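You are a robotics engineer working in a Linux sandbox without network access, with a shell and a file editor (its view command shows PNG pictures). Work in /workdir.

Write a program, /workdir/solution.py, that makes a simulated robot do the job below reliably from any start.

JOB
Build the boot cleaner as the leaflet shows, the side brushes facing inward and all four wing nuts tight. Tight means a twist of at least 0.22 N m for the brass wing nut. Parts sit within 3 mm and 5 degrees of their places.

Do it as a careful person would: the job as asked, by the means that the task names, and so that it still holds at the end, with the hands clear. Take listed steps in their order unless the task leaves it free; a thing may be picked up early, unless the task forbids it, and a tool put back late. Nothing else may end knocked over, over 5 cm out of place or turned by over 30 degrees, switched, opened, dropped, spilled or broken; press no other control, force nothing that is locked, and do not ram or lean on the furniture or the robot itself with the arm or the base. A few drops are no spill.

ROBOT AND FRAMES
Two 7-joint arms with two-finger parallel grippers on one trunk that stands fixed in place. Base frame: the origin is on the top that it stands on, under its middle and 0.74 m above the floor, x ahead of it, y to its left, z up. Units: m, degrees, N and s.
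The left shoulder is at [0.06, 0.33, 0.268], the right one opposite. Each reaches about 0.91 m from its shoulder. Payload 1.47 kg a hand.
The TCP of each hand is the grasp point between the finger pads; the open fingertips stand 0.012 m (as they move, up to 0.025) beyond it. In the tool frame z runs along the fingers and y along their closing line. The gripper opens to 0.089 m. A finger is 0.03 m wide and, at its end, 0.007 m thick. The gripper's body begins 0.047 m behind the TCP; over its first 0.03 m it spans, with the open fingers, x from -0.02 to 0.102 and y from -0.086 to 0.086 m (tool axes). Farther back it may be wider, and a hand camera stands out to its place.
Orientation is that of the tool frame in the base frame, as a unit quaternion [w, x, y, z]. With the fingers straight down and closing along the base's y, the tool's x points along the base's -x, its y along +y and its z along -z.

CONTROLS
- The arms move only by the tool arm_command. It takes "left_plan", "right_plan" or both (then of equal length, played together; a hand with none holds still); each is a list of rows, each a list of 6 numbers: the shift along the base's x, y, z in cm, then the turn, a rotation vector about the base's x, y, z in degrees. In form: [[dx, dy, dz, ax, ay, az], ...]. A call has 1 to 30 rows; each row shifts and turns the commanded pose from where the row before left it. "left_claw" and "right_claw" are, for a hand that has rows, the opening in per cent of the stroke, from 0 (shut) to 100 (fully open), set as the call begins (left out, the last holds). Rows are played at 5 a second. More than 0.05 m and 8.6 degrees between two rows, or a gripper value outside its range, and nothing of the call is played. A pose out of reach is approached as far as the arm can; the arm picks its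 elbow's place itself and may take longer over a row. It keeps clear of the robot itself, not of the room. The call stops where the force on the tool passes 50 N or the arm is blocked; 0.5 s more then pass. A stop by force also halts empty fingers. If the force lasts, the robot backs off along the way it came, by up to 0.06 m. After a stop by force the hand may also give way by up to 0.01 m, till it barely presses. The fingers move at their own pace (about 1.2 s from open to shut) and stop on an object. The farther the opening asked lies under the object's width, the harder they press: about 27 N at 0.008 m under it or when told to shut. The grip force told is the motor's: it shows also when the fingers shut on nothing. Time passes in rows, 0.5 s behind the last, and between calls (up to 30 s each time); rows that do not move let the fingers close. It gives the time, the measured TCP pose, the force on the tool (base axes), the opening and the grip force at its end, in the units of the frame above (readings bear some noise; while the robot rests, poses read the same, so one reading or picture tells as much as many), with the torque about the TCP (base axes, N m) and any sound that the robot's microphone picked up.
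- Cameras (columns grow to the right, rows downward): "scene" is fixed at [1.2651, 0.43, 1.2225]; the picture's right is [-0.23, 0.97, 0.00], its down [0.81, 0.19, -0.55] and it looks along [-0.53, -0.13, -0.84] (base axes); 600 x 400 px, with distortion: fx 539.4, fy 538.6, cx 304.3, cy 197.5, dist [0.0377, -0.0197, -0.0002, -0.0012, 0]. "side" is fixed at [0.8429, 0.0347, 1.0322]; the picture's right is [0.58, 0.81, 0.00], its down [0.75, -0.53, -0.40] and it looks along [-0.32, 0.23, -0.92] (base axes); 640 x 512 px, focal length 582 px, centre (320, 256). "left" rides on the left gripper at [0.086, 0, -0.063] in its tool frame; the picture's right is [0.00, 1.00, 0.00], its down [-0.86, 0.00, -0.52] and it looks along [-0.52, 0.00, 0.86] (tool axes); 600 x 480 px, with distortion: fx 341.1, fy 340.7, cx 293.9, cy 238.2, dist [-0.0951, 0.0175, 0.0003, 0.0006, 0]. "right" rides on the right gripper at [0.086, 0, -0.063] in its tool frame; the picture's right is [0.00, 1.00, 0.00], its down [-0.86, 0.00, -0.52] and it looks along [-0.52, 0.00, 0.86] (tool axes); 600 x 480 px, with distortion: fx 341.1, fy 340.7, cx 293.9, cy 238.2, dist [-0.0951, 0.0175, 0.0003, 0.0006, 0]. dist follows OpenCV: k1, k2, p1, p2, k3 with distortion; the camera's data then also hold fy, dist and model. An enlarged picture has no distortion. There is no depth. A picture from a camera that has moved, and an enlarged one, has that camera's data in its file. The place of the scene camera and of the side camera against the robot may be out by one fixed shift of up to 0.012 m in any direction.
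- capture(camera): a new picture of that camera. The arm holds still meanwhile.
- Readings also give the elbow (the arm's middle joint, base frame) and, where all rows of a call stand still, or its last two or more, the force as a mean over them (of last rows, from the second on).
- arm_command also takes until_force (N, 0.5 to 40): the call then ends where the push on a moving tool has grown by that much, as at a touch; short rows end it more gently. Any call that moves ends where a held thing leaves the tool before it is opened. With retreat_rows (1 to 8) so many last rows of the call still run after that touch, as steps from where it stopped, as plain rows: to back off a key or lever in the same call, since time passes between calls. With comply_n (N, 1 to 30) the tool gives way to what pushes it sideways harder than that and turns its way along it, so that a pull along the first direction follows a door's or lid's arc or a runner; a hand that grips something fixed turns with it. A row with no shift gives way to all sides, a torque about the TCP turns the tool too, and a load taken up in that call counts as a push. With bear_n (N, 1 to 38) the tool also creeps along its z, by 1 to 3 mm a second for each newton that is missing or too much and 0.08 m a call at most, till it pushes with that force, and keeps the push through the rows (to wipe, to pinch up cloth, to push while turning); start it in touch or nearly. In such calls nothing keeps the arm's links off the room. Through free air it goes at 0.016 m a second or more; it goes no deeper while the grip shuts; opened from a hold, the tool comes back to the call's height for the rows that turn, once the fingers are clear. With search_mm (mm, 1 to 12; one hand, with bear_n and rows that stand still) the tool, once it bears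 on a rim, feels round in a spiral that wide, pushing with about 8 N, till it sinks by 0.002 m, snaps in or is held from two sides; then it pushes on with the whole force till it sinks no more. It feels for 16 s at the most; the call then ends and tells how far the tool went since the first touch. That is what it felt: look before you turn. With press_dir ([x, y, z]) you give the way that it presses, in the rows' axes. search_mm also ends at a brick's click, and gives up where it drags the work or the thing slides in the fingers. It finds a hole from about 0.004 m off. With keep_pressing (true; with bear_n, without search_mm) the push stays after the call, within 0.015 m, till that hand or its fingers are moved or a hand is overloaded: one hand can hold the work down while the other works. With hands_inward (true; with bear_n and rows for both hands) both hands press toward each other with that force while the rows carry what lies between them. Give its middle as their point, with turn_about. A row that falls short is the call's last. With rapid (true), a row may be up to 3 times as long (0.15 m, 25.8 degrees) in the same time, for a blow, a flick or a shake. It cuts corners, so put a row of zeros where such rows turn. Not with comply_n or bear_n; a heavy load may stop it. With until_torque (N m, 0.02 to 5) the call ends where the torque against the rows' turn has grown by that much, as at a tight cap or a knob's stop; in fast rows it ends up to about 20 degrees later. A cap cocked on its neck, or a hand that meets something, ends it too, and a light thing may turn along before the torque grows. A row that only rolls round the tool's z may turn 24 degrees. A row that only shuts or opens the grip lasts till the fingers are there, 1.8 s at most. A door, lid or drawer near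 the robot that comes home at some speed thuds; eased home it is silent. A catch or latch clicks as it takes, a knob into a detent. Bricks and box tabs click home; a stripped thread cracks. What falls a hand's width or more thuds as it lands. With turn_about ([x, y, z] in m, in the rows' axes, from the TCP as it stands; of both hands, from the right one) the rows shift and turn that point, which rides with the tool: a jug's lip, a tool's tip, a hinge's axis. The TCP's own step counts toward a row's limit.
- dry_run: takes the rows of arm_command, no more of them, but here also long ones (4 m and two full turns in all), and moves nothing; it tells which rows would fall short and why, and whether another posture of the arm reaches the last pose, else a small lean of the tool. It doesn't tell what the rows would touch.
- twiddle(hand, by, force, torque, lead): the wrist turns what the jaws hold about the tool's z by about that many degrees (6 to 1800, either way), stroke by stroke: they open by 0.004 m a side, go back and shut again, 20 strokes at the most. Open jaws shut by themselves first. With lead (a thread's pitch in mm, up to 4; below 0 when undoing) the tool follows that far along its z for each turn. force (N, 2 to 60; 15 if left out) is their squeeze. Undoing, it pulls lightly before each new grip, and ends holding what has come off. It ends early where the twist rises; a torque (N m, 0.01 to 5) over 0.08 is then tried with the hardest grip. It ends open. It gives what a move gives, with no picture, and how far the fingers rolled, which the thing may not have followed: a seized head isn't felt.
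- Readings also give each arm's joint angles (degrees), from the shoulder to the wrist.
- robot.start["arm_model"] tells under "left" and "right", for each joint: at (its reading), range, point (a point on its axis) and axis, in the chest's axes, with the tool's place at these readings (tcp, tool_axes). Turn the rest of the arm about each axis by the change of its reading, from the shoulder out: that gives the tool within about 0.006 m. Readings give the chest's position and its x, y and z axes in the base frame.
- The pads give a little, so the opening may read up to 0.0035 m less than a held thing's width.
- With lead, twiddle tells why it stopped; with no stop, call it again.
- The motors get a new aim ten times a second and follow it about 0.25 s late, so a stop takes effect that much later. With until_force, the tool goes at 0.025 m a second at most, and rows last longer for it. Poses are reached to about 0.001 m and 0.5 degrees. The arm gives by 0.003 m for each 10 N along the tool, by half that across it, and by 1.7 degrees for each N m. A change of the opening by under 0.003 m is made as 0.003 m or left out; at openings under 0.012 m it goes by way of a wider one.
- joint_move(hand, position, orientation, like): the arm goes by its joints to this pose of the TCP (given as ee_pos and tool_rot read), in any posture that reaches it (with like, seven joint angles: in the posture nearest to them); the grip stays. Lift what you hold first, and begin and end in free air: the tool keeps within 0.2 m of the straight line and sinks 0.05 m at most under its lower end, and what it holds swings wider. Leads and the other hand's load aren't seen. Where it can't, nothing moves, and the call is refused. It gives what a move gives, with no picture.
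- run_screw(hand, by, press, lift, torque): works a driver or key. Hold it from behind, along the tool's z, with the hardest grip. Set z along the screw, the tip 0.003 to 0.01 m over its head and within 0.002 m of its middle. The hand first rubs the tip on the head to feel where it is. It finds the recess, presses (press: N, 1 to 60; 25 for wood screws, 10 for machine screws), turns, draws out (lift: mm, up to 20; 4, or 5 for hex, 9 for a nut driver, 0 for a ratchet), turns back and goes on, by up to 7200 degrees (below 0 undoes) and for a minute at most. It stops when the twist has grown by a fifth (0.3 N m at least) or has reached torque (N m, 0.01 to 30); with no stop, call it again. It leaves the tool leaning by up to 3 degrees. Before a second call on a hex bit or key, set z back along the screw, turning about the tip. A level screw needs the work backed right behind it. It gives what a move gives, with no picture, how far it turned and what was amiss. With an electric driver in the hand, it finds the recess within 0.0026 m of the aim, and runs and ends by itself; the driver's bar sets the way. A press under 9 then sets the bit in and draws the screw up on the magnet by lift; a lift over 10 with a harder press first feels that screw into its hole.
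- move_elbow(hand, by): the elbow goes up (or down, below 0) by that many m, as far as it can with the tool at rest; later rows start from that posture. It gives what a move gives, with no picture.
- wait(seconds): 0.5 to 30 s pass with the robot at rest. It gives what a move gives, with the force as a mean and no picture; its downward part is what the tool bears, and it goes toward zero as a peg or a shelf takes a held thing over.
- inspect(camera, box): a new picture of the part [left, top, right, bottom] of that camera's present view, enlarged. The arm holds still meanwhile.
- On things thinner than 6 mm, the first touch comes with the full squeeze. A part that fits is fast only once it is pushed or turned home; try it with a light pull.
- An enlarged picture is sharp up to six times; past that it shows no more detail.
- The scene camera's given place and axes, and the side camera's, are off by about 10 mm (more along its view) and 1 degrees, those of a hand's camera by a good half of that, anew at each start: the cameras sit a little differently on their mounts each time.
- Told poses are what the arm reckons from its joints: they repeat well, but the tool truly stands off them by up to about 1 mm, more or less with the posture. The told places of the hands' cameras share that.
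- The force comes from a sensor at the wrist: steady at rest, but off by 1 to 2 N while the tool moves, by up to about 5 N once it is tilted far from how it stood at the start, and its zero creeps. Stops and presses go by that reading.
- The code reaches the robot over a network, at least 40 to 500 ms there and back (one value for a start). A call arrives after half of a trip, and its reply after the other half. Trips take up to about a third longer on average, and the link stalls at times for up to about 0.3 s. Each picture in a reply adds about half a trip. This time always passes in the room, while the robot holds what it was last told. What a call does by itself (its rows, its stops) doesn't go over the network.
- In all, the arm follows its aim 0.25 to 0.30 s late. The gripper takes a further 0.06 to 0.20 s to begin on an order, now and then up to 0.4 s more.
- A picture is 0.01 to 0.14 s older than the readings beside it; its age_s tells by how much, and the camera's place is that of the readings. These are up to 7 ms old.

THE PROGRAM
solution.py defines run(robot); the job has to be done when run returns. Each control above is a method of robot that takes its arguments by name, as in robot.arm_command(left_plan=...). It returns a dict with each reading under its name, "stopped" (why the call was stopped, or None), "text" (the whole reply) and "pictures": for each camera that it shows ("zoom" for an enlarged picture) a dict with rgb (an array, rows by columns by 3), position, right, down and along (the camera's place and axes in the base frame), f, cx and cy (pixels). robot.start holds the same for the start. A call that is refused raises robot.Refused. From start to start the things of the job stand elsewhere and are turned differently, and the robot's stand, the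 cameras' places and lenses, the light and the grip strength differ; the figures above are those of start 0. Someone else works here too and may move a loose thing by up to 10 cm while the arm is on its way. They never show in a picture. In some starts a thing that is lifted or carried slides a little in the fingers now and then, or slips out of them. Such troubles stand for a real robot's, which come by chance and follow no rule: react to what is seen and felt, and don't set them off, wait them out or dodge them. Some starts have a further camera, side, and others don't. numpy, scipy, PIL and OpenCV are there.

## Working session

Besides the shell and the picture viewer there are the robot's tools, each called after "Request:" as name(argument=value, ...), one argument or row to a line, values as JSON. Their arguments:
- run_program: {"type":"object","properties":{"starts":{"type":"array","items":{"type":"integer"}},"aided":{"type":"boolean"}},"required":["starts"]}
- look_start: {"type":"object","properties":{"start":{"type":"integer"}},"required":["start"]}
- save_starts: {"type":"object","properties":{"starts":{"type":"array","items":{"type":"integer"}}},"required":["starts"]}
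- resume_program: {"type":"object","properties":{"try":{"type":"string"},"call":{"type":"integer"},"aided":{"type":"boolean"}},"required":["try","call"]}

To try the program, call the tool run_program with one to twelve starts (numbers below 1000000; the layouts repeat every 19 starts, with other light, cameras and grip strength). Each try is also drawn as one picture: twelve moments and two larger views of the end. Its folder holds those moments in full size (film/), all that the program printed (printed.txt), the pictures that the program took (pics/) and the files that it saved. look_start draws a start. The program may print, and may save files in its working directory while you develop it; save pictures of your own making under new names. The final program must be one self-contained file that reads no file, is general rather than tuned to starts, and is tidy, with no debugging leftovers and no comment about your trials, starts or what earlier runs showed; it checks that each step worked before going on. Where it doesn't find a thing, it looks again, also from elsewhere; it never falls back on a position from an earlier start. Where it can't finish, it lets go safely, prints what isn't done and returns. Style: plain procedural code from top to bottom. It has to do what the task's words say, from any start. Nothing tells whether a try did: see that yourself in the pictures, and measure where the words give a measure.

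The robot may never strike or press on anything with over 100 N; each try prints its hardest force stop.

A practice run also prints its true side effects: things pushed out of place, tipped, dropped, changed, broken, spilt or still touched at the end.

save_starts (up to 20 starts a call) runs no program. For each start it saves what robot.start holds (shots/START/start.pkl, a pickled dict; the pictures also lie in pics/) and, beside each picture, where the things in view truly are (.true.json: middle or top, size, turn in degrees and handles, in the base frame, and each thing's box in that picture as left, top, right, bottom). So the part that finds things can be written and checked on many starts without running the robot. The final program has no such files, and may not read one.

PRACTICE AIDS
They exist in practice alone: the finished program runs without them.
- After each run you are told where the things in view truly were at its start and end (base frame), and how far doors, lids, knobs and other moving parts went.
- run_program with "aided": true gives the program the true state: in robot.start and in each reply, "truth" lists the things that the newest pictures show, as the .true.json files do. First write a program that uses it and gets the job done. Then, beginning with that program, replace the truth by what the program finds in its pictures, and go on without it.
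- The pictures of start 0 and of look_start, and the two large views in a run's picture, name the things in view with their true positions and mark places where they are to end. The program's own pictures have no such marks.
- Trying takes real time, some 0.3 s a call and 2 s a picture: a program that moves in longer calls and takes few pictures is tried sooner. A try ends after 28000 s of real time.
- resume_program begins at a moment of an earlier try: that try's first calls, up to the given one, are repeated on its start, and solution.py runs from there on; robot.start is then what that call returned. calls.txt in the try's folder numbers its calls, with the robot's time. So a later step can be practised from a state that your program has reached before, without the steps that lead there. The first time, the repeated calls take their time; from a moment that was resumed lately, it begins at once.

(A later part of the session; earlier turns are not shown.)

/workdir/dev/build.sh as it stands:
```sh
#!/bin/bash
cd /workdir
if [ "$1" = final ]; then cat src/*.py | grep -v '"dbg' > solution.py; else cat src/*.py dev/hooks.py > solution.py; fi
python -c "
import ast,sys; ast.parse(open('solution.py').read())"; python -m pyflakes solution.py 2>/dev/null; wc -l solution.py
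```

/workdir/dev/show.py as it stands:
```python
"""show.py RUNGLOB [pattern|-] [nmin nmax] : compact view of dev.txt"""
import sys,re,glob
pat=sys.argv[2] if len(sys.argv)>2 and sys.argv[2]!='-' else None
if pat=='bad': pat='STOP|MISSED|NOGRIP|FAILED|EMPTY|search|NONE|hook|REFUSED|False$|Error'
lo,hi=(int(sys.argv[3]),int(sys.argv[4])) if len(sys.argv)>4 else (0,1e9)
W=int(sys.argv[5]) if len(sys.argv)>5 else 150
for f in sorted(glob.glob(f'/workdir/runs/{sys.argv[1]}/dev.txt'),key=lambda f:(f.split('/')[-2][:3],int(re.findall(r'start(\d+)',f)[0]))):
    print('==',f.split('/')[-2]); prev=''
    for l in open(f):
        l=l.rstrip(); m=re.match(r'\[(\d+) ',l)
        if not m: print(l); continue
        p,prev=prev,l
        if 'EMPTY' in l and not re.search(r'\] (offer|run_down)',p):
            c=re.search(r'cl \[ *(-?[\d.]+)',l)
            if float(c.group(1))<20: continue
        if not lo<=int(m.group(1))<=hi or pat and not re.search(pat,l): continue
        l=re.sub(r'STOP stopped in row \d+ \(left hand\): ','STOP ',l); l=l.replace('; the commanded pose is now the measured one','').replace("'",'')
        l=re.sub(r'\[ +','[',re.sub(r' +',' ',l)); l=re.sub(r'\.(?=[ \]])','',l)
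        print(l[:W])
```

View /workdir/tmp/m202_1.png

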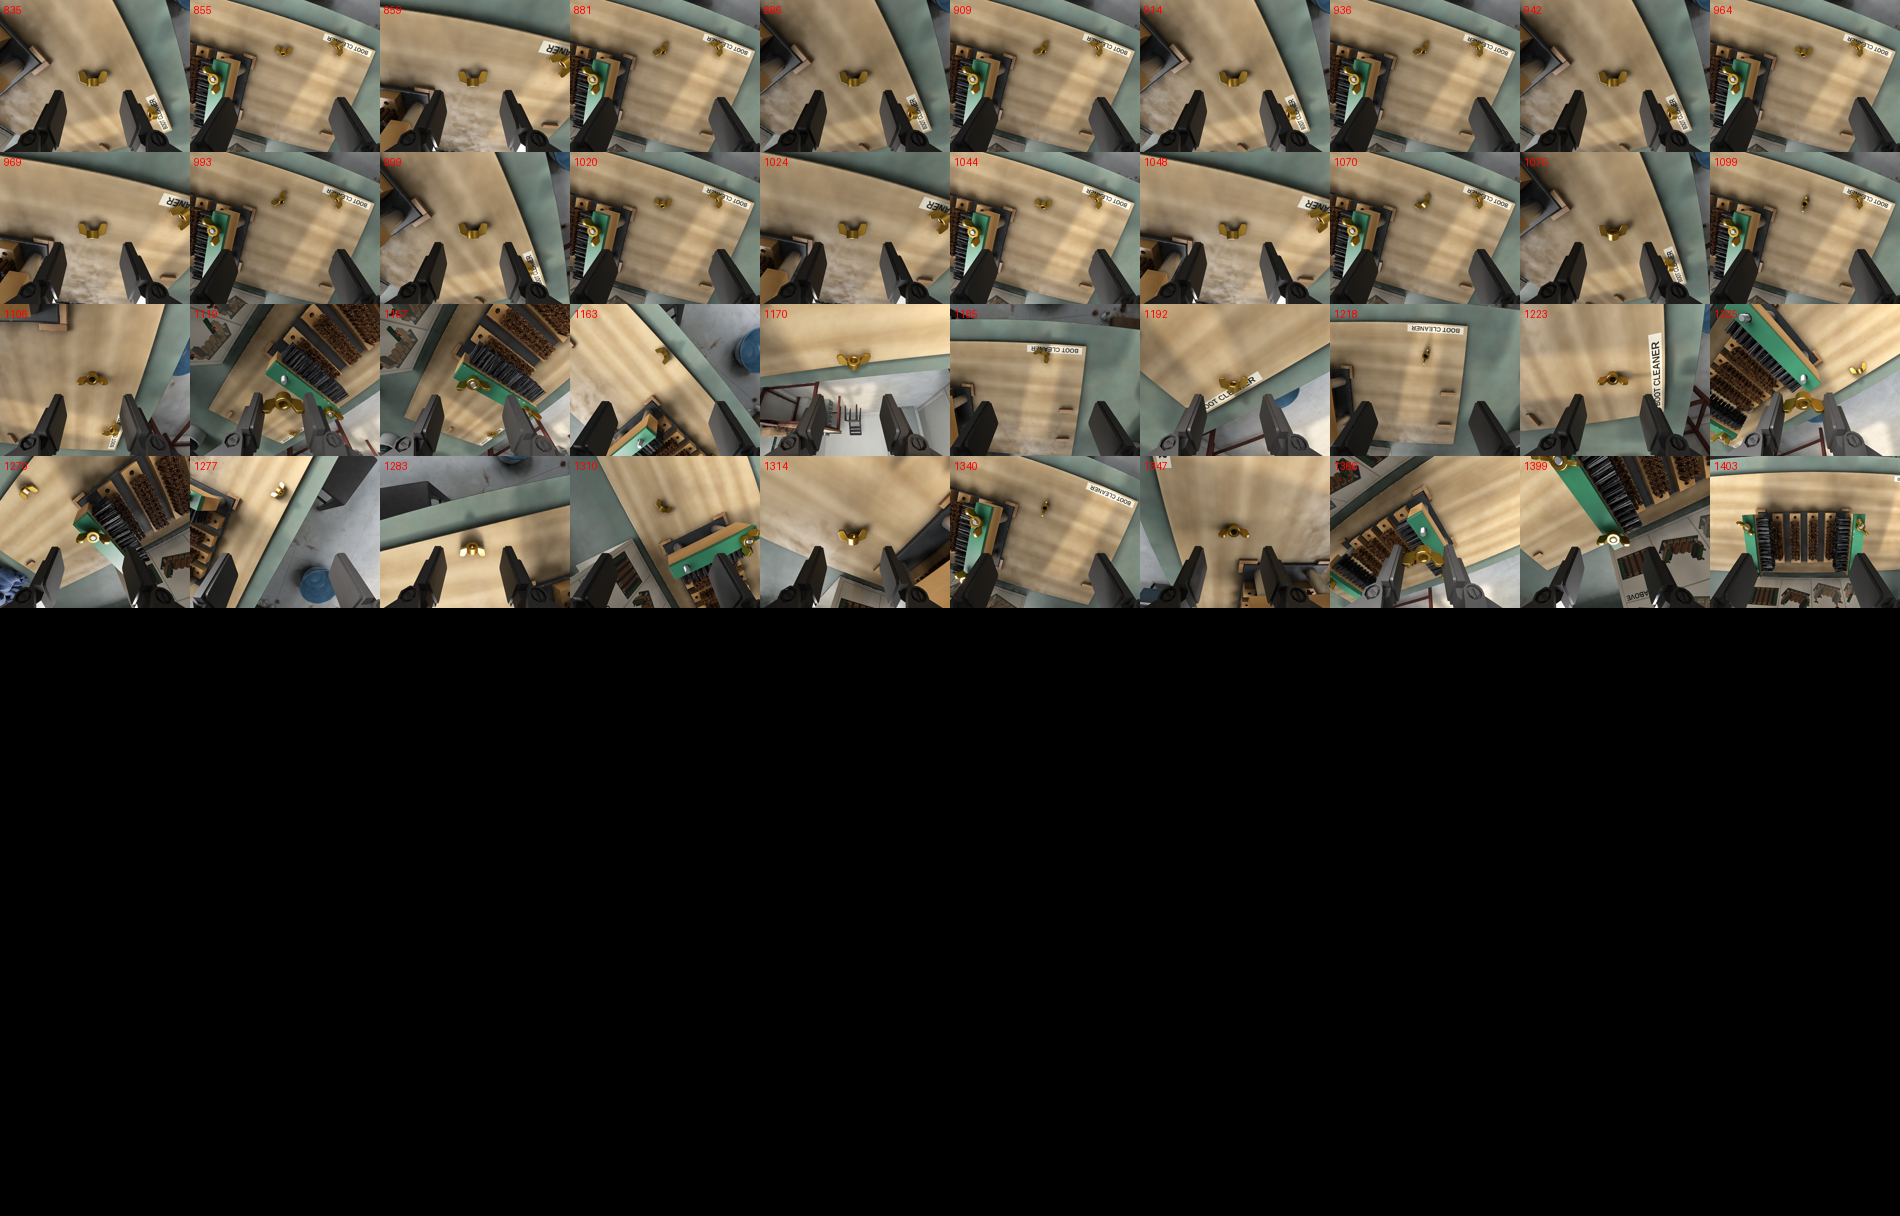

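```bash
cd /workdir && cp -r src tmp/src_bak11 && dev/build.sh && ls runs | grep -E 'start3[0-9][0-9]$'
```

```text
1732 solution.py
```

Request:
run_program(
  starts=[300,301,302,303,304,305,306,307,308,309,310,311],
)

```text
start 300: the program ran to its end; ended at 2036 s after 1230 calls; force stops 0; side effects: none; picture: runs/056_start300/film.png
truly, at the start (base frame, m): sole brush middle [0.385, 0.223, 0.03], turned 45.0 degrees; sole brush middle [0.342, 0.179, 0.03], turned 45.0 degrees; sole brush middle [0.654, 0.491, 0.03], turned 45.0 degrees; sole brush middle [0.698, 0.535, 0.03], turned 45.0 degrees; side brush middle [0.291, 0.128, 0.029], turned 45.0 degrees; top rail middle [0.243, 0.08, 0.021], turned 45.0 degrees; side brush middle [0.696, 0.648, 0.029], turned -137.0 degrees; top rail middle [0.797, 0.634, 0.021], turned 45.0 degrees; spacer sleeve middle [0.434, 0.12, 0.034], turned -83.0 degrees; spacer sleeve middle [0.376, 0.051, 0.034], turned 28.0 degrees; spacer sleeve middle [0.709, 0.4, 0.034], turned -90.0 degrees; spacer sleeve middle [0.615, 0.277, 0.034], turned 45.0 degrees; brass wing nut middle [0.646, 0.235, 0.017], turned 135.0 degrees; brass wing nut middle [0.421, 0.001, 0.017], turned -138.0 degrees; brass wing nut middle [0.786, 0.309, 0.011], turned -99.0 degrees; brass wing nut middle [0.626, 0.162, 0.01], turned -121.0 degrees
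truly, at the end (base frame, m): sole brush middle [0.511, 0.327, 0.038], turned 45.0 degrees; sole brush middle [0.476, 0.292, 0.038], turned 45.0 degrees; sole brush middle [0.547, 0.362, 0.038], turned 45.0 degrees; sole brush middle [0.582, 0.398, 0.038], turned -135.0 degrees; side brush middle [0.457, 0.272, 0.087], turned 45.0 degrees; top rail middle [0.447, 0.261, 0.111], turned 45.0 degrees; side brush middle [0.604, 0.418, 0.087], turned -135.0 degrees; top rail middle [0.614, 0.429, 0.111], turned 45.0 degrees; spacer sleeve middle [0.482, 0.226, 0.042], turned -113.0 degrees; spacer sleeve middle [0.411, 0.298, 0.042], turned 79.0 degrees; spacer sleeve middle [0.578, 0.464, 0.042], turned -17.0 degrees; spacer sleeve middle [0.648, 0.393, 0.042], turned 50.0 degrees; brass wing nut middle [0.482, 0.227, 0.126], turned 114.0 degrees; brass wing nut middle [0.648, 0.394, 0.126], turned 165.0 degrees; brass wing nut middle [0.578, 0.464, 0.126], turned -5.0 degrees; brass wing nut middle [0.411, 0.297, 0.126], turned 153.0 degrees
The boot cleaner is built and its wing nuts are tight.
calls 1230 time 2035.4 cpu 159

start 301: the program ran to its end; ended at 1797 s after 956 calls; force stops 0; side effects: none; picture: runs/056_start301/film.png
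truly, at the start (base frame, m): sole brush middle [0.3, 0.236, 0.03], turned -143.0 degrees; sole brush middle [0.271, 0.179, 0.03], turned 45.0 degrees; sole brush middle [0.583, 0.491, 0.03], turned 45.0 degrees; sole brush middle [0.627, 0.535, 0.03], turned 45.0 degrees; side brush middle [0.22, 0.128, 0.029], turned 45.0 degrees; top rail middle [0.172, 0.08, 0.021], turned 45.0 degrees; side brush middle [0.814, 0.43, 0.029], turned -50.0 degrees; top rail middle [0.726, 0.634, 0.021], turned 45.0 degrees; spacer sleeve middle [0.379, 0.091, 0.034], turned 160.0 degrees; spacer sleeve middle [0.308, 0.04, 0.034], turned -152.0 degrees; spacer sleeve middle [0.681, 0.424, 0.034], turned 130.0 degrees; spacer sleeve middle [0.721, 0.438, 0.034], turned 45.0 degrees; brass wing nut middle [0.565, 0.185, 0.017], turned 111.0 degrees; brass wing nut middle [0.717, 0.349, 0.017], turned 73.0 degrees; brass wing nut middle [0.476, 0.129, 0.017], turned -165.0 degrees; brass wing nut middle [0.655, 0.283, 0.017], turned 138.0 degrees
truly, at the end (base frame, m): sole brush middle [0.442, 0.328, 0.038], turned -135.0 degrees; sole brush middle [0.407, 0.292, 0.038], turned 45.0 degrees; sole brush middle [0.477, 0.363, 0.038], turned 45.0 degrees; sole brush middle [0.513, 0.398, 0.038], turned 45.0 degrees; side brush middle [0.386, 0.271, 0.087], turned 45.0 degrees; top rail middle [0.376, 0.261, 0.111], turned 45.0 degrees; side brush middle [0.534, 0.419, 0.087], turned -135.0 degrees; top rail middle [0.544, 0.429, 0.111], turned 45.0 degrees; spacer sleeve middle [0.412, 0.227, 0.042], turned 88.0 degrees; spacer sleeve middle [0.579, 0.394, 0.042], turned 135.0 degrees; spacer sleeve middle [0.508, 0.464, 0.042], turned 84.0 degrees; brass wing nut middle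 [0.579, 0.394, 0.126], turned 167.0 degrees; brass wing nut middle [0.341, 0.298, 0.126], turned 154.0 degrees; brass wing nut middle [0.412, 0.227, 0.126], turned 144.0 degrees; brass wing nut middle [0.508, 0.465, 0.126], turned 157.0 degrees; boot cleaner base middle [0.46, 0.346, 0.069], turned 45.0 degrees
The boot cleaner is built and its wing nuts are tight.
calls 956 time 1796.8 cpu 100

start 302: the program ran to its end; ended at 1628 s after 1010 calls; force stops 0; side effects: none; picture: runs/056_start302/film.png
truly, at the start (base frame, m): sole brush middle [0.35, 0.258, 0.03], turned 45.0 degrees; sole brush middle [0.306, 0.214, 0.03], turned 45.0 degrees; sole brush middle [0.619, 0.527, 0.03], turned 45.0 degrees; sole brush middle [0.663, 0.571, 0.03], turned 45.0 degrees; side brush middle [0.255, 0.163, 0.029], turned 45.0 degrees; top rail middle [0.207, 0.115, 0.021], turned 45.0 degrees; side brush middle [0.659, 0.672, 0.029], turned -133.0 degrees; top rail middle [0.762, 0.67, 0.021], turned 45.0 degrees; spacer sleeve middle [0.445, 0.163, 0.034], turned 45.0 degrees; spacer sleeve middle [0.368, 0.065, 0.034], turned 55.0 degrees; spacer sleeve middle [0.684, 0.449, 0.034], turned -65.0 degrees; spacer sleeve middle [0.705, 0.408, 0.034], turned -114.0 degrees; brass wing nut middle [0.509, 0.128, 0.017], turned -13.0 degrees; brass wing nut middle [0.28, 0.025, 0.017], turned 10.0 degrees; brass wing nut middle [0.587, 0.242, 0.017], turned -37.0 degrees; brass wing nut middle [0.732, 0.318, 0.008], turned -7.0 degrees
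truly, at the end (base frame, m): sole brush middle [0.479, 0.364, 0.038], turned 45.0 degrees; sole brush middle [0.443, 0.33, 0.038], turned 45.0 degrees; sole brush middle [0.514, 0.399, 0.038], turned 45.0 degrees; sole brush middle [0.549, 0.435, 0.038], turned 45.0 degrees; side brush middle [0.423, 0.309, 0.087], turned 45.0 degrees; top rail middle [0.413, 0.298, 0.111], turned 45.0 degrees; side brush middle [0.568, 0.456, 0.087], turned -136.0 degrees; top rail middle [0.579, 0.465, 0.111], turned 44.0 degrees; spacer sleeve middle [0.447, 0.264, 0.042], turned 38.0 degrees; spacer sleeve middle [0.376, 0.334, 0.042], turned 109.0 degrees; spacer sleeve middle [0.614, 0.43, 0.042], turned -116.0 degrees; spacer sleeve middle [0.543, 0.501, 0.042], turned -71.0 degrees; brass wing nut middle [0.376, 0.334, 0.126], turned 84.0 degrees; brass wing nut middle [0.614, 0.43, 0.126], turned 152.0 degrees; brass wing nut middle [0.447, 0.263, 0.126], turned 147.0 degrees; brass wing nut middle [0.544, 0.501, 0.126], turned 166.0 degrees
The boot cleaner is built and its wing nuts are tight.
calls 1010 time 1628.0 cpu 115

start 303: the program ran to its end; ended at 1577 s after 949 calls; force stops 0; side effects: none; picture: runs/056_start303/film.png
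truly, at the start (base frame, m): sole brush middle [0.315, 0.223, 0.03], turned 45.0 degrees; sole brush middle [0.271, 0.179, 0.03], turned 45.0 degrees; sole brush middle [0.583, 0.491, 0.03], turned 45.0 degrees; sole brush middle [0.627, 0.535, 0.03], turned 45.0 degrees; side brush middle [0.22, 0.128, 0.029], turned 45.0 degrees; top rail middle [0.172, 0.08, 0.021], turned 45.0 degrees; side brush middle [0.623, 0.639, 0.029], turned -127.0 degrees; top rail middle [0.726, 0.634, 0.021], turned 45.0 degrees; spacer sleeve middle [0.32, 0.042, 0.034], turned -137.0 degrees; spacer sleeve middle [0.392, 0.136, 0.034], turned 99.0 degrees; spacer sleeve middle [0.645, 0.383, 0.034], turned 35.0 degrees; spacer sleeve middle [0.684, 0.418, 0.034], turned -112.0 degrees; brass wing nut middle [0.463, 0.114, 0.017], turned 89.0 degrees; brass wing nut middle [0.441, 0.046, 0.01], turned -124.0 degrees; brass wing nut middle [0.79, 0.463, 0.017], turned 179.0 degrees; brass wing nut middle [0.554, 0.173, 0.017], turned -7.0 degrees
truly, at the end (base frame, m): sole brush middle [0.442, 0.33, 0.038], turned 45.0 degrees; sole brush middle [0.407, 0.294, 0.038], turned 45.0 degrees; sole brush middle [0.478, 0.365, 0.038], turned 45.0 degrees; sole brush middle [0.514, 0.4, 0.038], turned 45.0 degrees; side brush middle [0.386, 0.273, 0.087], turned 45.0 degrees; top rail middle [0.376, 0.263, 0.111], turned 45.0 degrees; side brush middle [0.534, 0.421, 0.087], turned -135.0 degrees; top rail middle [0.544, 0.431, 0.111], turned 45.0 degrees; spacer sleeve middle [0.341, 0.3, 0.042], turned -68.0 degrees; spacer sleeve middle [0.411, 0.228, 0.042], turned 66.0 degrees; spacer sleeve middle [0.578, 0.395, 0.042], turned 28.0 degrees; spacer sleeve middle [0.507,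 0.466, 0.042], turned -141.0 degrees; brass wing nut middle [0.411, 0.229, 0.126], turned 137.0 degrees; brass wing nut middle [0.34, 0.299, 0.126], turned 147.0 degrees; brass wing nut middle [0.508, 0.466, 0.126], turned -8.0 degrees; brass wing nut middle [0.578, 0.395, 0.126], turned 162.0 degrees
The boot cleaner is built and its wing nuts are tight.
calls 949 time 1577.2 cpu 94

start 304: the program ran to its end; ended at 1539 s after 867 calls; force stops 0; side effects: none; picture: runs/056_start304/film.png
truly, at the start (base frame, m): sole brush middle [0.315, 0.223, 0.03], turned 45.0 degrees; sole brush middle [0.271, 0.179, 0.03], turned 45.0 degrees; sole brush middle [0.583, 0.491, 0.03], turned 45.0 degrees; sole brush middle [0.627, 0.535, 0.03], turned 45.0 degrees; side brush middle [0.22, 0.128, 0.029], turned 45.0 degrees; top rail middle [0.172, 0.08, 0.021], turned 45.0 degrees; side brush middle [0.678, 0.586, 0.029], turned -135.0 degrees; top rail middle [0.726, 0.634, 0.021], turned 45.0 degrees; spacer sleeve middle [0.532, 0.223, 0.034], turned -149.0 degrees; spacer sleeve middle [0.368, 0.06, 0.034], turned 0.0 degrees; spacer sleeve middle [0.6, 0.308, 0.034], turned 87.0 degrees; spacer sleeve middle [0.707, 0.472, 0.034], turned 39.0 degrees; brass wing nut middle [0.667, 0.29, 0.017], turned 155.0 degrees; brass wing nut middle [0.618, 0.243, 0.017], turned -153.0 degrees; brass wing nut middle [0.706, 0.348, 0.017], turned 13.0 degrees; brass wing nut middle [0.479, 0.101, 0.017], turned -141.0 degrees
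truly, at the end (base frame, m): sole brush middle [0.443, 0.33, 0.038], turned 45.0 degrees; sole brush middle [0.408, 0.294, 0.038], turned 45.0 degrees; sole brush middle [0.478, 0.365, 0.038], turned 45.0 degrees; sole brush middle [0.514, 0.399, 0.038], turned 45.0 degrees; side brush middle [0.387, 0.272, 0.087], turned 44.0 degrees; top rail middle [0.377, 0.263, 0.111], turned 44.0 degrees; side brush middle [0.535, 0.42, 0.087], turned -135.0 degrees; top rail middle [0.545, 0.43, 0.111], turned 45.0 degrees; spacer sleeve middle [0.412, 0.227, 0.042], turned -162.0 degrees; spacer sleeve middle [0.341, 0.299, 0.042], turned 63.0 degrees; spacer sleeve middle [0.58, 0.395, 0.042], turned 96.0 degrees; spacer sleeve middle [0.508, 0.466, 0.042], turned 89.0 degrees; brass wing nut middle [0.508, 0.465, 0.126], turned 178.0 degrees; brass wing nut middle [0.579, 0.394, 0.126], turned 162.0 degrees; brass wing nut middle [0.412, 0.228, 0.126], turned 146.0 degrees; brass wing nut middle [0.341, 0.299, 0.126], turned 141.0 degrees
The boot cleaner is built and its wing nuts are tight.
calls 867 time 1539.0 cpu 80

start 305: the program ran to its end; ended at 1670 s after 1059 calls; force stops 0; side effects: none; picture: runs/056_start305/film.png
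truly, at the start (base frame, m): sole brush middle [0.385, 0.223, 0.03], turned 45.0 degrees; sole brush middle [0.342, 0.179, 0.03], turned 45.0 degrees; sole brush middle [0.654, 0.491, 0.03], turned 45.0 degrees; sole brush middle [0.698, 0.535, 0.03], turned 45.0 degrees; side brush middle [0.291, 0.128, 0.029], turned 45.0 degrees; top rail middle [0.243, 0.08, 0.021], turned 45.0 degrees; side brush middle [0.749, 0.586, 0.029], turned -135.0 degrees; top rail middle [0.797, 0.634, 0.021], turned 45.0 degrees; spacer sleeve middle [0.421, 0.091, 0.034], turned 37.0 degrees; spacer sleeve middle [0.385, 0.031, 0.034], turned 44.0 degrees; spacer sleeve middle [0.742, 0.403, 0.034], turned 91.0 degrees; spacer sleeve middle [0.808, 0.436, 0.034], turned 23.0 degrees; brass wing nut middle [0.683, 0.211, 0.009], turned 142.0 degrees; brass wing nut middle [0.644, 0.173, 0.008], turned -65.0 degrees; brass wing nut middle [0.702, 0.262, 0.017], turned 98.0 degrees; brass wing nut middle [0.541, 0.127, 0.017], turned 104.0 degrees
truly, at the end (base frame, m): sole brush middle [0.513, 0.328, 0.038], turned 45.0 degrees; sole brush middle [0.478, 0.294, 0.038], turned 45.0 degrees; sole brush middle [0.549, 0.364, 0.038], turned 45.0 degrees; sole brush middle [0.584, 0.4, 0.038], turned 45.0 degrees; side brush middle [0.458, 0.273, 0.087], turned 45.0 degrees; top rail middle [0.447, 0.262, 0.111], turned 45.0 degrees; side brush middle [0.605, 0.42, 0.087], turned -135.0 degrees; top rail middle [0.614, 0.431, 0.111], turned -135.0 degrees; spacer sleeve middle [0.482, 0.228, 0.042], turned 44.0 degrees; spacer sleeve middle [0.412, 0.299, 0.042], turned 123.0 degrees; spacer sleeve middle [0.649, 0.395, 0.042], turned 124.0 degrees; spacer sleeve middle [0.579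, 0.466, 0.042], turned 54.0 degrees; brass wing nut middle [0.412, 0.299, 0.126], turned -42.0 degrees; brass wing nut middle [0.649, 0.395, 0.126], turned 165.0 degrees; brass wing nut middle [0.482, 0.228, 0.126], turned 142.0 degrees; brass wing nut middle [0.579, 0.466, 0.126], turned 177.0 degrees
The boot cleaner is built and its wing nuts are tight.
calls 1059 time 1669.5 cpu 141

start 306: the program ran to its end; ended at 1471 s after 949 calls; force stops 0; side effects: none; picture: runs/056_start306/film.png
truly, at the start (base frame, m): sole brush middle [0.385, 0.223, 0.03], turned 45.0 degrees; sole brush middle [0.342, 0.179, 0.03], turned 45.0 degrees; sole brush middle [0.654, 0.491, 0.03], turned 45.0 degrees; sole brush middle [0.698, 0.535, 0.03], turned 45.0 degrees; side brush middle [0.291, 0.128, 0.029], turned 45.0 degrees; top rail middle [0.243, 0.08, 0.021], turned 45.0 degrees; side brush middle [0.853, 0.458, 0.029], turned 137.0 degrees; top rail middle [0.797, 0.634, 0.021], turned 45.0 degrees; spacer sleeve middle [0.476, 0.101, 0.034], turned -11.0 degrees; spacer sleeve middle [0.609, 0.26, 0.034], turned -88.0 degrees; spacer sleeve middle [0.58, 0.215, 0.034], turned 40.0 degrees; spacer sleeve middle [0.792, 0.486, 0.034], turned -124.0 degrees; brass wing nut middle [0.425, 0.013, 0.017], turned 40.0 degrees; brass wing nut middle [0.512, 0.063, 0.017], turned 43.0 degrees; brass wing nut middle [0.535, 0.144, 0.017], turned 165.0 degrees; brass wing nut middle [0.77, 0.385, 0.017], turned 51.0 degrees
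truly, at the end (base frame, m): sole brush middle [0.514, 0.328, 0.038], turned 45.0 degrees; sole brush middle [0.478, 0.294, 0.038], turned 45.0 degrees; sole brush middle [0.549, 0.364, 0.038], turned 45.0 degrees; sole brush middle [0.585, 0.399, 0.038], turned 45.0 degrees; side brush middle [0.458, 0.272, 0.087], turned 45.0 degrees; top rail middle [0.448, 0.262, 0.111], turned 45.0 degrees; side brush middle [0.605, 0.42, 0.087], turned -135.0 degrees; top rail middle [0.615, 0.429, 0.111], turned -135.0 degrees; spacer sleeve middle [0.413, 0.298, 0.042], turned 38.0 degrees; spacer sleeve middle [0.649, 0.395, 0.042], turned -84.0 degrees; spacer sleeve middle [0.483, 0.227, 0.042], turned 23.0 degrees; spacer sleeve middle [0.579, 0.465, 0.042], turned -100.0 degrees; brass wing nut middle [0.579, 0.465, 0.126], turned 160.0 degrees; brass wing nut middle [0.649, 0.394, 0.126], turned 164.0 degrees; brass wing nut middle [0.483, 0.227, 0.126], turned 142.0 degrees; brass wing nut middle [0.412, 0.298, 0.126], turned 151.0 degrees
The boot cleaner is built and its wing nuts are tight.
calls 949 time 1471.0 cpu 117

start 307: the program ran to its end; ended at 1867 s after 1139 calls; force stops 0; side effects: none; picture: runs/056_start307/film.png
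truly, at the start (base frame, m): sole brush middle [0.385, 0.223, 0.03], turned 45.0 degrees; sole brush middle [0.292, 0.207, 0.03], turned 48.0 degrees; sole brush middle [0.654, 0.491, 0.03], turned 45.0 degrees; sole brush middle [0.698, 0.535, 0.03], turned 45.0 degrees; side brush middle [0.291, 0.128, 0.029], turned 45.0 degrees; top rail middle [0.243, 0.08, 0.021], turned 45.0 degrees; side brush middle [0.706, 0.624, 0.029], turned -125.0 degrees; top rail middle [0.797, 0.634, 0.021], turned 45.0 degrees; spacer sleeve middle [0.559, 0.204, 0.034], turned 142.0 degrees; spacer sleeve middle [0.431, 0.053, 0.034], turned 88.0 degrees; spacer sleeve middle [0.742, 0.375, 0.034], turned 103.0 degrees; spacer sleeve middle [0.774, 0.453, 0.034], turned -153.0 degrees; brass wing nut middle [0.817, 0.389, 0.017], turned -157.0 degrees; brass wing nut middle [0.521, 0.085, 0.017], turned 173.0 degrees; brass wing nut middle [0.843, 0.435, 0.017], turned 165.0 degrees; brass wing nut middle [0.699, 0.273, 0.017], turned 47.0 degrees
truly, at the end (base frame, m): sole brush middle [0.514, 0.329, 0.038], turned 45.0 degrees; sole brush middle [0.477, 0.294, 0.038], turned 45.0 degrees; sole brush middle [0.548, 0.364, 0.038], turned 45.0 degrees; sole brush middle [0.584, 0.4, 0.038], turned 45.0 degrees; side brush middle [0.457, 0.273, 0.087], turned 45.0 degrees; top rail middle [0.447, 0.263, 0.111], turned 45.0 degrees; side brush middle [0.604, 0.42, 0.087], turned -135.0 degrees; top rail middle [0.615, 0.43, 0.111], turned -135.0 degrees; spacer sleeve middle [0.482, 0.228, 0.042], turned 131.0 degrees; spacer sleeve middle [0.411, 0.299, 0.042], turned 140.0 degrees; spacer sleeve middle [0.65, 0.394, 0.042], turned 127.0 degrees; spacer sleeve middle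 [0.579, 0.465, 0.042], turned -130.0 degrees; brass wing nut middle [0.649, 0.394, 0.126], turned -19.0 degrees; brass wing nut middle [0.411, 0.299, 0.126], turned 154.0 degrees; brass wing nut middle [0.579, 0.465, 0.126], turned -10.0 degrees; brass wing nut middle [0.482, 0.228, 0.126], turned -40.0 degrees
The boot cleaner is built and its wing nuts are tight.
calls 1139 time 1866.6 cpu 133

start 308: the program ran to its end; ended at 2031 s after 1064 calls; force stops 0; side effects: none; picture: runs/056_start308/film.png
truly, at the start (base frame, m): sole brush middle [0.297, 0.238, 0.03], turned -129.0 degrees; sole brush middle [0.271, 0.179, 0.03], turned 45.0 degrees; sole brush middle [0.583, 0.491, 0.03], turned 45.0 degrees; sole brush middle [0.627, 0.535, 0.03], turned 45.0 degrees; side brush middle [0.22, 0.128, 0.029], turned 45.0 degrees; top rail middle [0.172, 0.08, 0.021], turned 45.0 degrees; side brush middle [0.678, 0.586, 0.029], turned -135.0 degrees; top rail middle [0.726, 0.634, 0.021], turned 45.0 degrees; spacer sleeve middle [0.624, 0.335, 0.034], turned 87.0 degrees; spacer sleeve middle [0.328, 0.083, 0.034], turned 133.0 degrees; spacer sleeve middle [0.679, 0.396, 0.034], turned 45.0 degrees; spacer sleeve middle [0.73, 0.491, 0.034], turned -78.0 degrees; brass wing nut middle [0.573, 0.219, 0.017], turned 178.0 degrees; brass wing nut middle [0.368, -0.011, 0.017], turned 121.0 degrees; brass wing nut middle [0.473, 0.101, 0.017], turned 29.0 degrees; brass wing nut middle [0.528, 0.135, 0.01], turned -123.0 degrees
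truly, at the end (base frame, m): sole brush middle [0.442, 0.329, 0.038], turned -135.0 degrees; sole brush middle [0.406, 0.294, 0.038], turned 45.0 degrees; sole brush middle [0.477, 0.365, 0.038], turned 45.0 degrees; sole brush middle [0.512, 0.401, 0.038], turned 45.0 degrees; side brush middle [0.387, 0.273, 0.087], turned 45.0 degrees; top rail middle [0.377, 0.263, 0.111], turned 45.0 degrees; side brush middle [0.533, 0.421, 0.087], turned -135.0 degrees; top rail middle [0.544, 0.43, 0.111], turned 45.0 degrees; spacer sleeve middle [0.579, 0.395, 0.042], turned 105.0 degrees; spacer sleeve middle [0.341, 0.298, 0.042], turned -64.0 degrees; spacer sleeve middle [0.507, 0.466, 0.042], turned 81.0 degrees; spacer sleeve middle [0.411, 0.227, 0.042], turned -63.0 degrees; brass wing nut middle [0.578, 0.395, 0.126], turned 167.0 degrees; brass wing nut middle [0.341, 0.299, 0.126], turned -25.0 degrees; brass wing nut middle [0.411, 0.228, 0.126], turned 144.0 degrees; brass wing nut middle [0.507, 0.466, 0.126], turned 178.0 degrees
The boot cleaner is built and its wing nuts are tight.
calls 1064 time 2030.4 cpu 122

start 309: the program ran to its end; ended at 1448 s after 911 calls; force stops 0; side effects: none; picture: runs/056_start309/film.png
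truly, at the start (base frame, m): sole brush middle [0.385, 0.223, 0.03], turned 45.0 degrees; sole brush middle [0.342, 0.179, 0.03], turned 45.0 degrees; sole brush middle [0.654, 0.491, 0.03], turned 45.0 degrees; sole brush middle [0.698, 0.535, 0.03], turned 45.0 degrees; side brush middle [0.291, 0.128, 0.029], turned 45.0 degrees; top rail middle [0.243, 0.08, 0.021], turned 45.0 degrees; side brush middle [0.749, 0.586, 0.029], turned -135.0 degrees; top rail middle [0.797, 0.634, 0.021], turned 45.0 degrees; spacer sleeve middle [0.5, 0.122, 0.034], turned 179.0 degrees; spacer sleeve middle [0.57, 0.216, 0.034], turned 129.0 degrees; spacer sleeve middle [0.679, 0.301, 0.034], turned 88.0 degrees; spacer sleeve middle [0.798, 0.477, 0.034], turned 102.0 degrees; brass wing nut middle [0.394, -0.002, 0.017], turned -161.0 degrees; brass wing nut middle [0.544, 0.163, 0.02], turned 45.0 degrees; brass wing nut middle [0.646, 0.167, 0.008], turned -38.0 degrees; brass wing nut middle [0.672, 0.219, 0.017], turned 91.0 degrees
truly, at the end (base frame, m): sole brush middle [0.513, 0.329, 0.038], turned 45.0 degrees; sole brush middle [0.478, 0.294, 0.038], turned 45.0 degrees; sole brush middle [0.548, 0.365, 0.038], turned 45.0 degrees; sole brush middle [0.583, 0.401, 0.038], turned 45.0 degrees; side brush middle [0.457, 0.273, 0.087], turned 45.0 degrees; top rail middle [0.447, 0.263, 0.111], turned 45.0 degrees; side brush middle [0.604, 0.421, 0.087], turned -135.0 degrees; top rail middle [0.614, 0.431, 0.111], turned -135.0 degrees; spacer sleeve middle [0.411, 0.299, 0.042], turned -139.0 degrees; spacer sleeve middle [0.482, 0.228, 0.042], turned 83.0 degrees; spacer sleeve middle [0.649, 0.395, 0.042], turned 125.0 degrees; spacer sleeve middle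 [0.578, 0.466, 0.042], turned 131.0 degrees; brass wing nut middle [0.578, 0.466, 0.126], turned 174.0 degrees; brass wing nut middle [0.411, 0.299, 0.126], turned 147.0 degrees; brass wing nut middle [0.648, 0.395, 0.126], turned 161.0 degrees; brass wing nut middle [0.482, 0.228, 0.126], turned 140.0 degrees
The boot cleaner is built and its wing nuts are tight.
calls 911 time 1448.3 cpu 110

start 310: the program ran to its end; ended at 1606 s after 966 calls; force stops 0; side effects: none; picture: runs/056_start310/film.png
truly, at the start (base frame, m): sole brush middle [0.279, 0.187, 0.03], turned 45.0 degrees; sole brush middle [0.235, 0.144, 0.03], turned 45.0 degrees; sole brush middle [0.548, 0.456, 0.03], turned 45.0 degrees; sole brush middle [0.592, 0.5, 0.03], turned 45.0 degrees; side brush middle [0.185, 0.093, 0.029], turned 45.0 degrees; top rail middle [0.136, 0.045, 0.021], turned 45.0 degrees; side brush middle [0.643, 0.551, 0.029], turned -135.0 degrees; top rail middle [0.691, 0.599, 0.021], turned 45.0 degrees; spacer sleeve middle [0.39, 0.107, 0.034], turned -46.0 degrees; spacer sleeve middle [0.51, 0.203, 0.034], turned -59.0 degrees; spacer sleeve middle [0.636, 0.388, 0.034], turned -62.0 degrees; spacer sleeve middle [0.686, 0.403, 0.034], turned 45.0 degrees; brass wing nut middle [0.57, 0.187, 0.017], turned -179.0 degrees; brass wing nut middle [0.467, 0.132, 0.017], turned 133.0 degrees; brass wing nut middle [0.714, 0.441, 0.017], turned 161.0 degrees; brass wing nut middle [0.643, 0.262, 0.017], turned 149.0 degrees
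truly, at the end (base frame, m): sole brush middle [0.408, 0.294, 0.038], turned 45.0 degrees; sole brush middle [0.372, 0.259, 0.038], turned 45.0 degrees; sole brush middle [0.442, 0.329, 0.038], turned 45.0 degrees; sole brush middle [0.477, 0.365, 0.038], turned 45.0 degrees; side brush middle [0.352, 0.238, 0.087], turned 45.0 degrees; top rail middle [0.341, 0.228, 0.111], turned 45.0 degrees; side brush middle [0.499, 0.386, 0.087], turned -135.0 degrees; top rail middle [0.509, 0.395, 0.111], turned 45.0 degrees; spacer sleeve middle [0.306, 0.265, 0.042], turned -8.0 degrees; spacer sleeve middle [0.376, 0.193, 0.042], turned -75.0 degrees; spacer sleeve middle [0.543, 0.359, 0.042], turned -59.0 degrees; spacer sleeve middle [0.473, 0.431, 0.042], turned 86.0 degrees; brass wing nut middle [0.473, 0.43, 0.126], turned 173.0 degrees; brass wing nut middle [0.543, 0.359, 0.126], turned 142.0 degrees; brass wing nut middle [0.305, 0.264, 0.126], turned 145.0 degrees; brass wing nut middle [0.376, 0.193, 0.126], turned 131.0 degrees
The boot cleaner is built and its wing nuts are tight.
calls 966 time 1606.2 cpu 75

start 311: the program ran to its end; ended at 1636 s after 891 calls; force stops 0; side effects: none; picture: runs/056_start311/film.png
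truly, at the start (base frame, m): sole brush middle [0.385, 0.223, 0.03], turned 45.0 degrees; sole brush middle [0.342, 0.179, 0.03], turned 45.0 degrees; sole brush middle [0.654, 0.491, 0.03], turned 45.0 degrees; sole brush middle [0.698, 0.535, 0.03], turned 45.0 degrees; side brush middle [0.291, 0.128, 0.029], turned 45.0 degrees; top rail middle [0.243, 0.08, 0.021], turned 45.0 degrees; side brush middle [0.749, 0.586, 0.029], turned -135.0 degrees; top rail middle [0.797, 0.634, 0.021], turned 45.0 degrees; spacer sleeve middle [0.423, 0.088, 0.034], turned -176.0 degrees; spacer sleeve middle [0.392, 0.04, 0.034], turned -66.0 degrees; spacer sleeve middle [0.804, 0.482, 0.034], turned -17.0 degrees; spacer sleeve middle [0.699, 0.338, 0.034], turned -106.0 degrees; brass wing nut middle [0.461, 0.037, 0.017], turned -71.0 degrees; brass wing nut middle [0.544, 0.119, 0.017], turned -5.0 degrees; brass wing nut middle [0.684, 0.194, 0.011], turned -127.0 degrees; brass wing nut middle [0.619, 0.164, 0.017], turned -175.0 degrees
truly, at the end (base frame, m): sole brush middle [0.513, 0.33, 0.038], turned 45.0 degrees; sole brush middle [0.478, 0.294, 0.038], turned 45.0 degrees; sole brush middle [0.548, 0.365, 0.038], turned 45.0 degrees; sole brush middle [0.584, 0.4, 0.038], turned 45.0 degrees; side brush middle [0.457, 0.273, 0.087], turned 45.0 degrees; top rail middle [0.446, 0.264, 0.111], turned 45.0 degrees; side brush middle [0.605, 0.421, 0.087], turned -135.0 degrees; top rail middle [0.614, 0.431, 0.111], turned -135.0 degrees; spacer sleeve middle [0.482, 0.228, 0.042], turned 130.0 degrees; spacer sleeve middle [0.412, 0.3, 0.042], turned 0.0 degrees; spacer sleeve middle [0.579, 0.466, 0.042], turned 42.0 degrees; spacer sleeve middle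 [0.65, 0.394, 0.042], turned -29.0 degrees; brass wing nut middle [0.579, 0.466, 0.126], turned 159.0 degrees; brass wing nut middle [0.411, 0.299, 0.126], turned 126.0 degrees; brass wing nut middle [0.649, 0.395, 0.126], turned -15.0 degrees; brass wing nut middle [0.482, 0.228, 0.126], turned -36.0 degrees
The boot cleaner is built and its wing nuts are tight.
calls 891 time 1636.1 cpu 106
```

```bash
cd /workdir && python dev/show.py '056_*' 'STOP|MISSED|FAILED.*xx|REFUSED|Error|hook|tighten False|take ok wing nut.*lean 1[12][0-9]|still_held False' 0 99999 125 | head -90; python dev/show.py '056_start301' 'sleeve' 0 99999 130 | grep -E 'check_seat|carry_out'
```

```text
== 056_start300
[74 105] STOP the held thing left the tool [glide, travel, offer] [191.2 14.5 174.2] F [-0.2, 0.4, 0.1] M -0.01
[149 217] STOP the held thing left the tool [glide, take, fill_seats] [-250.9 15.4 75.4] F [0.0, 0.4, 0.2] M -0.01
[151 220] take MISSED sole brush [-251 16 13] lean 0 -> pitch -0 roll 0 yaw -16 w 30.0 proper True at [0.3 -0 29.8] F 0.1
[166 240] STOP the held thing left the tool [glide, take, fill_seats] [253.3 14.4 67.8] F [-0.1, 0.4, 0.2] M -0.02
[168 242] take MISSED sole brush [253 15 13] lean 0 -> pitch 0 roll -0 yaw -63 w 30.0 proper True at [-0.6 0 30.3] F 0.1
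[188 272] STOP the held thing left the tool [glide, travel, offer] [-117.8 -11.4 171.7] F [0.0, 0.3, -0.1] M -0.01
[470 693] STOP the held thing left the tool [glide, travel, offer] [304.1 108.4 176.8] F [-0.5, 0.1, 0.3] M 0.0
[589 892] STOP the held thing left the tool [glide, travel, put_down] [247.2 40.6 96.2] F [-0.5, -0.1, 0.4] M 0.02
[612 918] STOP the held thing left the tool [glide, take, fill_seats] [268.6 20.8 50.6] F [-0.8, 0.2, 0.0] M -0.02
[614 921] take MISSED top rail [269 21 -3] lean 0 -> pitch 0 roll -0 yaw -74 w 24.0 proper True at [-0.5 0 26.7] F 0.1
[632 946] STOP the held thing left the tool [glide, take, fill_seats] [268.6 19.6 50.4] F [-0.6, 0.1, 0.3] M -0.02
[634 948] take MISSED top rail [268 20 -3] lean 0 -> pitch 0 roll 0 yaw 106 w 24.0 proper True at [0.1 -0 27.2] F 0.2
[725 1077] STOP the held thing left the tool [glide, travel, offer] [-165.3 -139.4 135 ] F [-0.7, 0.1, 0.3] M -0.01
== 056_start301
[223 365] STOP the held thing left the tool [glide, travel, offer] [-123.8 -58.4 182.1] F [-0.1, 0.0, -0.4] M 0.01
[314 522] STOP the held thing left the tool [glide, travel, offer] [-323.6 11.2 141 ] F [-0.8, 0.6, -0.5] M 0.02
[429 721] STOP the held thing left the tool [glide, travel, offer] [374 35.3 133.8] F [-0.6, 0.5, -0.4] M 0.02
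== 056_start302
[368 501] STOP the held thing left the tool [glide, take, fill_seats] [321.3 90.6 69.5] F [0.9, 0.2, -0.4] M 0.01
[370 503] take MISSED side brush [321 90 11] lean 0 -> pitch 0 roll 0 yaw -72 w 52.1 proper True at [0.2 -14 30.1] F 0.0
[684 1018] take MISSED wing nut [217 -5 1] lean 91 -> pitch 0 roll 0 yaw -10 w 38.5 proper True at [-18 0.1 15.5] F 0.1
[704 1045] STOP the held thing left the tool [glide, take, fill_seats] [234.8 -12 60.7] F [0.7, 0.1, -1.0] M 0.01
[706 1047] take MISSED wing nut [220 -2 2] lean 90 -> pitch 0 roll -0 yaw -10 w 40.5 proper True at [-27.3 0 16.5] F 0.0
== 056_start303
== 056_start304
== 056_start305
[367 496] STOP the held thing left the tool [glide, travel, offer] [-324.5 16.1 173.2] F [-0.4, -0.5, -0.2] M 0.0
[444 634] STOP the held thing left the tool [sink, put_down, fit] [231.2 38.9 41.3] F [0.8, 0.4, -0.2] M -0.07
[695 1014] STOP the held thing left the tool [glide, travel, put_down] [-202.7 -125.4 94.9] F [-0.1, -0.3, 0.6] M 0.01
== 056_start306
[481 654] STOP the held thing left the tool [grip, take, fill_seats] [385.4 37.9 23.9] F [-0.4, -0.8, 3.0] M 0.04
== 056_start307
[954 1539] STOP the held thing left the tool [glide, lower, travel] [226.6 53 60.4] F [0.5, -1.2, -0.6] M -0.02
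[974 1570] take ok wing nut [252 41 -1] lean 123 -> pitch 0 roll -0 yaw 9 w 40.5 proper True at [-22.1 -0 12.6] F 24.3
== 056_start308
[258 445] STOP the held thing left the tool [glide, take, fill_seats] [-278.4 -102 90.2] F [0.0, -0.1, -0.2] M -0.02
[260 448] take MISSED sleeve [-279 -93 18] lean 0 -> pitch -15 roll 0 yaw -2 w 22.0 proper True at [0.5 -0 40.8] F 0.1
[314 558] STOP the held thing left the tool [glide, travel, offer] [-124.9 42.7 181.2] F [0.1, -0.2, -0.5] M -0.01
[633 1094] STOP the held thing left the tool [glide, travel, put_down] [181 -132 101] F [0.2, 0.0, -0.3] M -0.02
[915 1734] STOP the held thing left the tool [glide, travel, put_down] [-242.9 -165.3 95.1] F [0.6, 0.3, -0.9] M -0.02
== 056_start309
[707 1079] take MISSED wing nut [-200 -125 2] lean 88 -> pitch 0 roll 0 yaw 29 w 38.3 proper True at [-18 -0.2 15.8] F 0.1
== 056_start310
== 056_start311
[465 771] STOP the held thing left the tool [glide, take, fill_seats] [-391.6 14.3 73.3] F [0.5, 0.3, -0.3] M -0.01
[467 774] take MISSED top rail [-392 15 4] lean 0 -> pitch 0 roll -0 yaw 9 w 23.9 proper True at [-0.8 0 25.4] F 0.0
[207 330] check_seat full sleeve (118, -50, 0, 0) cl [49 54] d 0.43
[228 371] check_seat full sleeve (-118, -50, 0, 0) cl [49.9 44.7] d 0.08
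[260 430] check_seat full sleeve (118, 50, 0, 0) cl [40.8 54 ] d 0.03
[293 488] check_seat full sleeve (-118, 50, 0, 0) cl [45.4 44.6] d 0.26
[298 495] check_seat full sleeve (118, -50, 0, 0) cl [16.8 30 ] d 0.25
[298 495] check_seat full sleeve (-118, -50, 0, 0) cl [19.6 28.2] d 0.12
[298 495] check_seat full sleeve (118, 50, 0, 0) cl [32.1 33.5] d 0.13
[298 495] check_seat full sleeve (-118, 50, 0, 0) cl [35.9 29.8] d 0.11
[298 495] carry_out sleeve True cpu28
```

View /workdir/runs/056_start301/film.png

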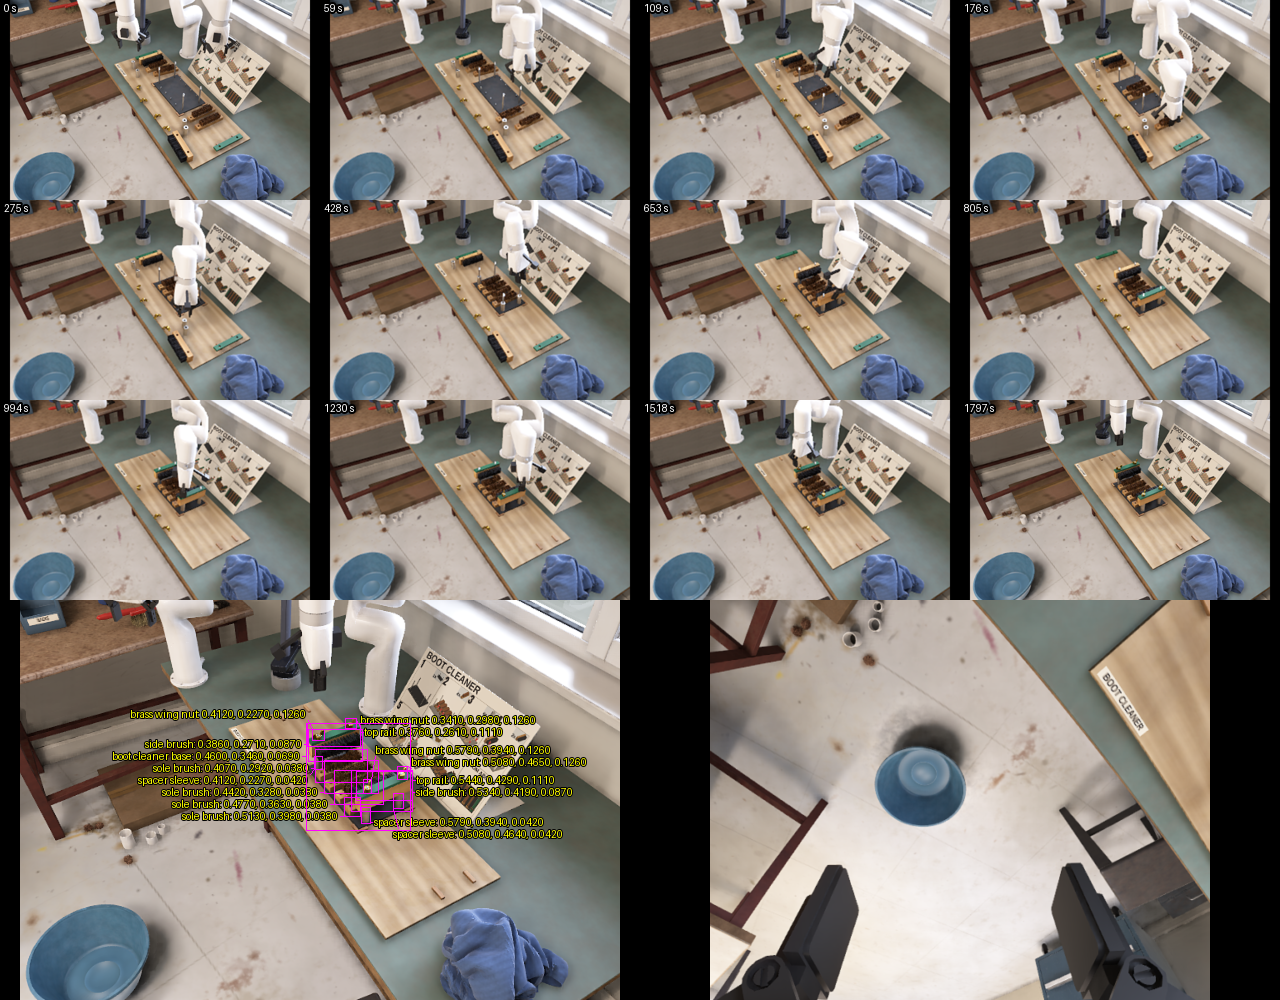

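```bash
cd /workdir && dev/build.sh final && md5sum solution.py && grep -nE 'dbg|_log|pickle|open\(|truth' solution.py; awk 'length>120' solution.py | wc -l; diff tmp/solution_final_051.py solution.py | grep -c '^[<>]'; cp solution.py tmp/solution_final_057.py
```

```text
1651 solution.py
eda22d2bc053c618eb235aca86c8da7c  solution.py
0
18
```

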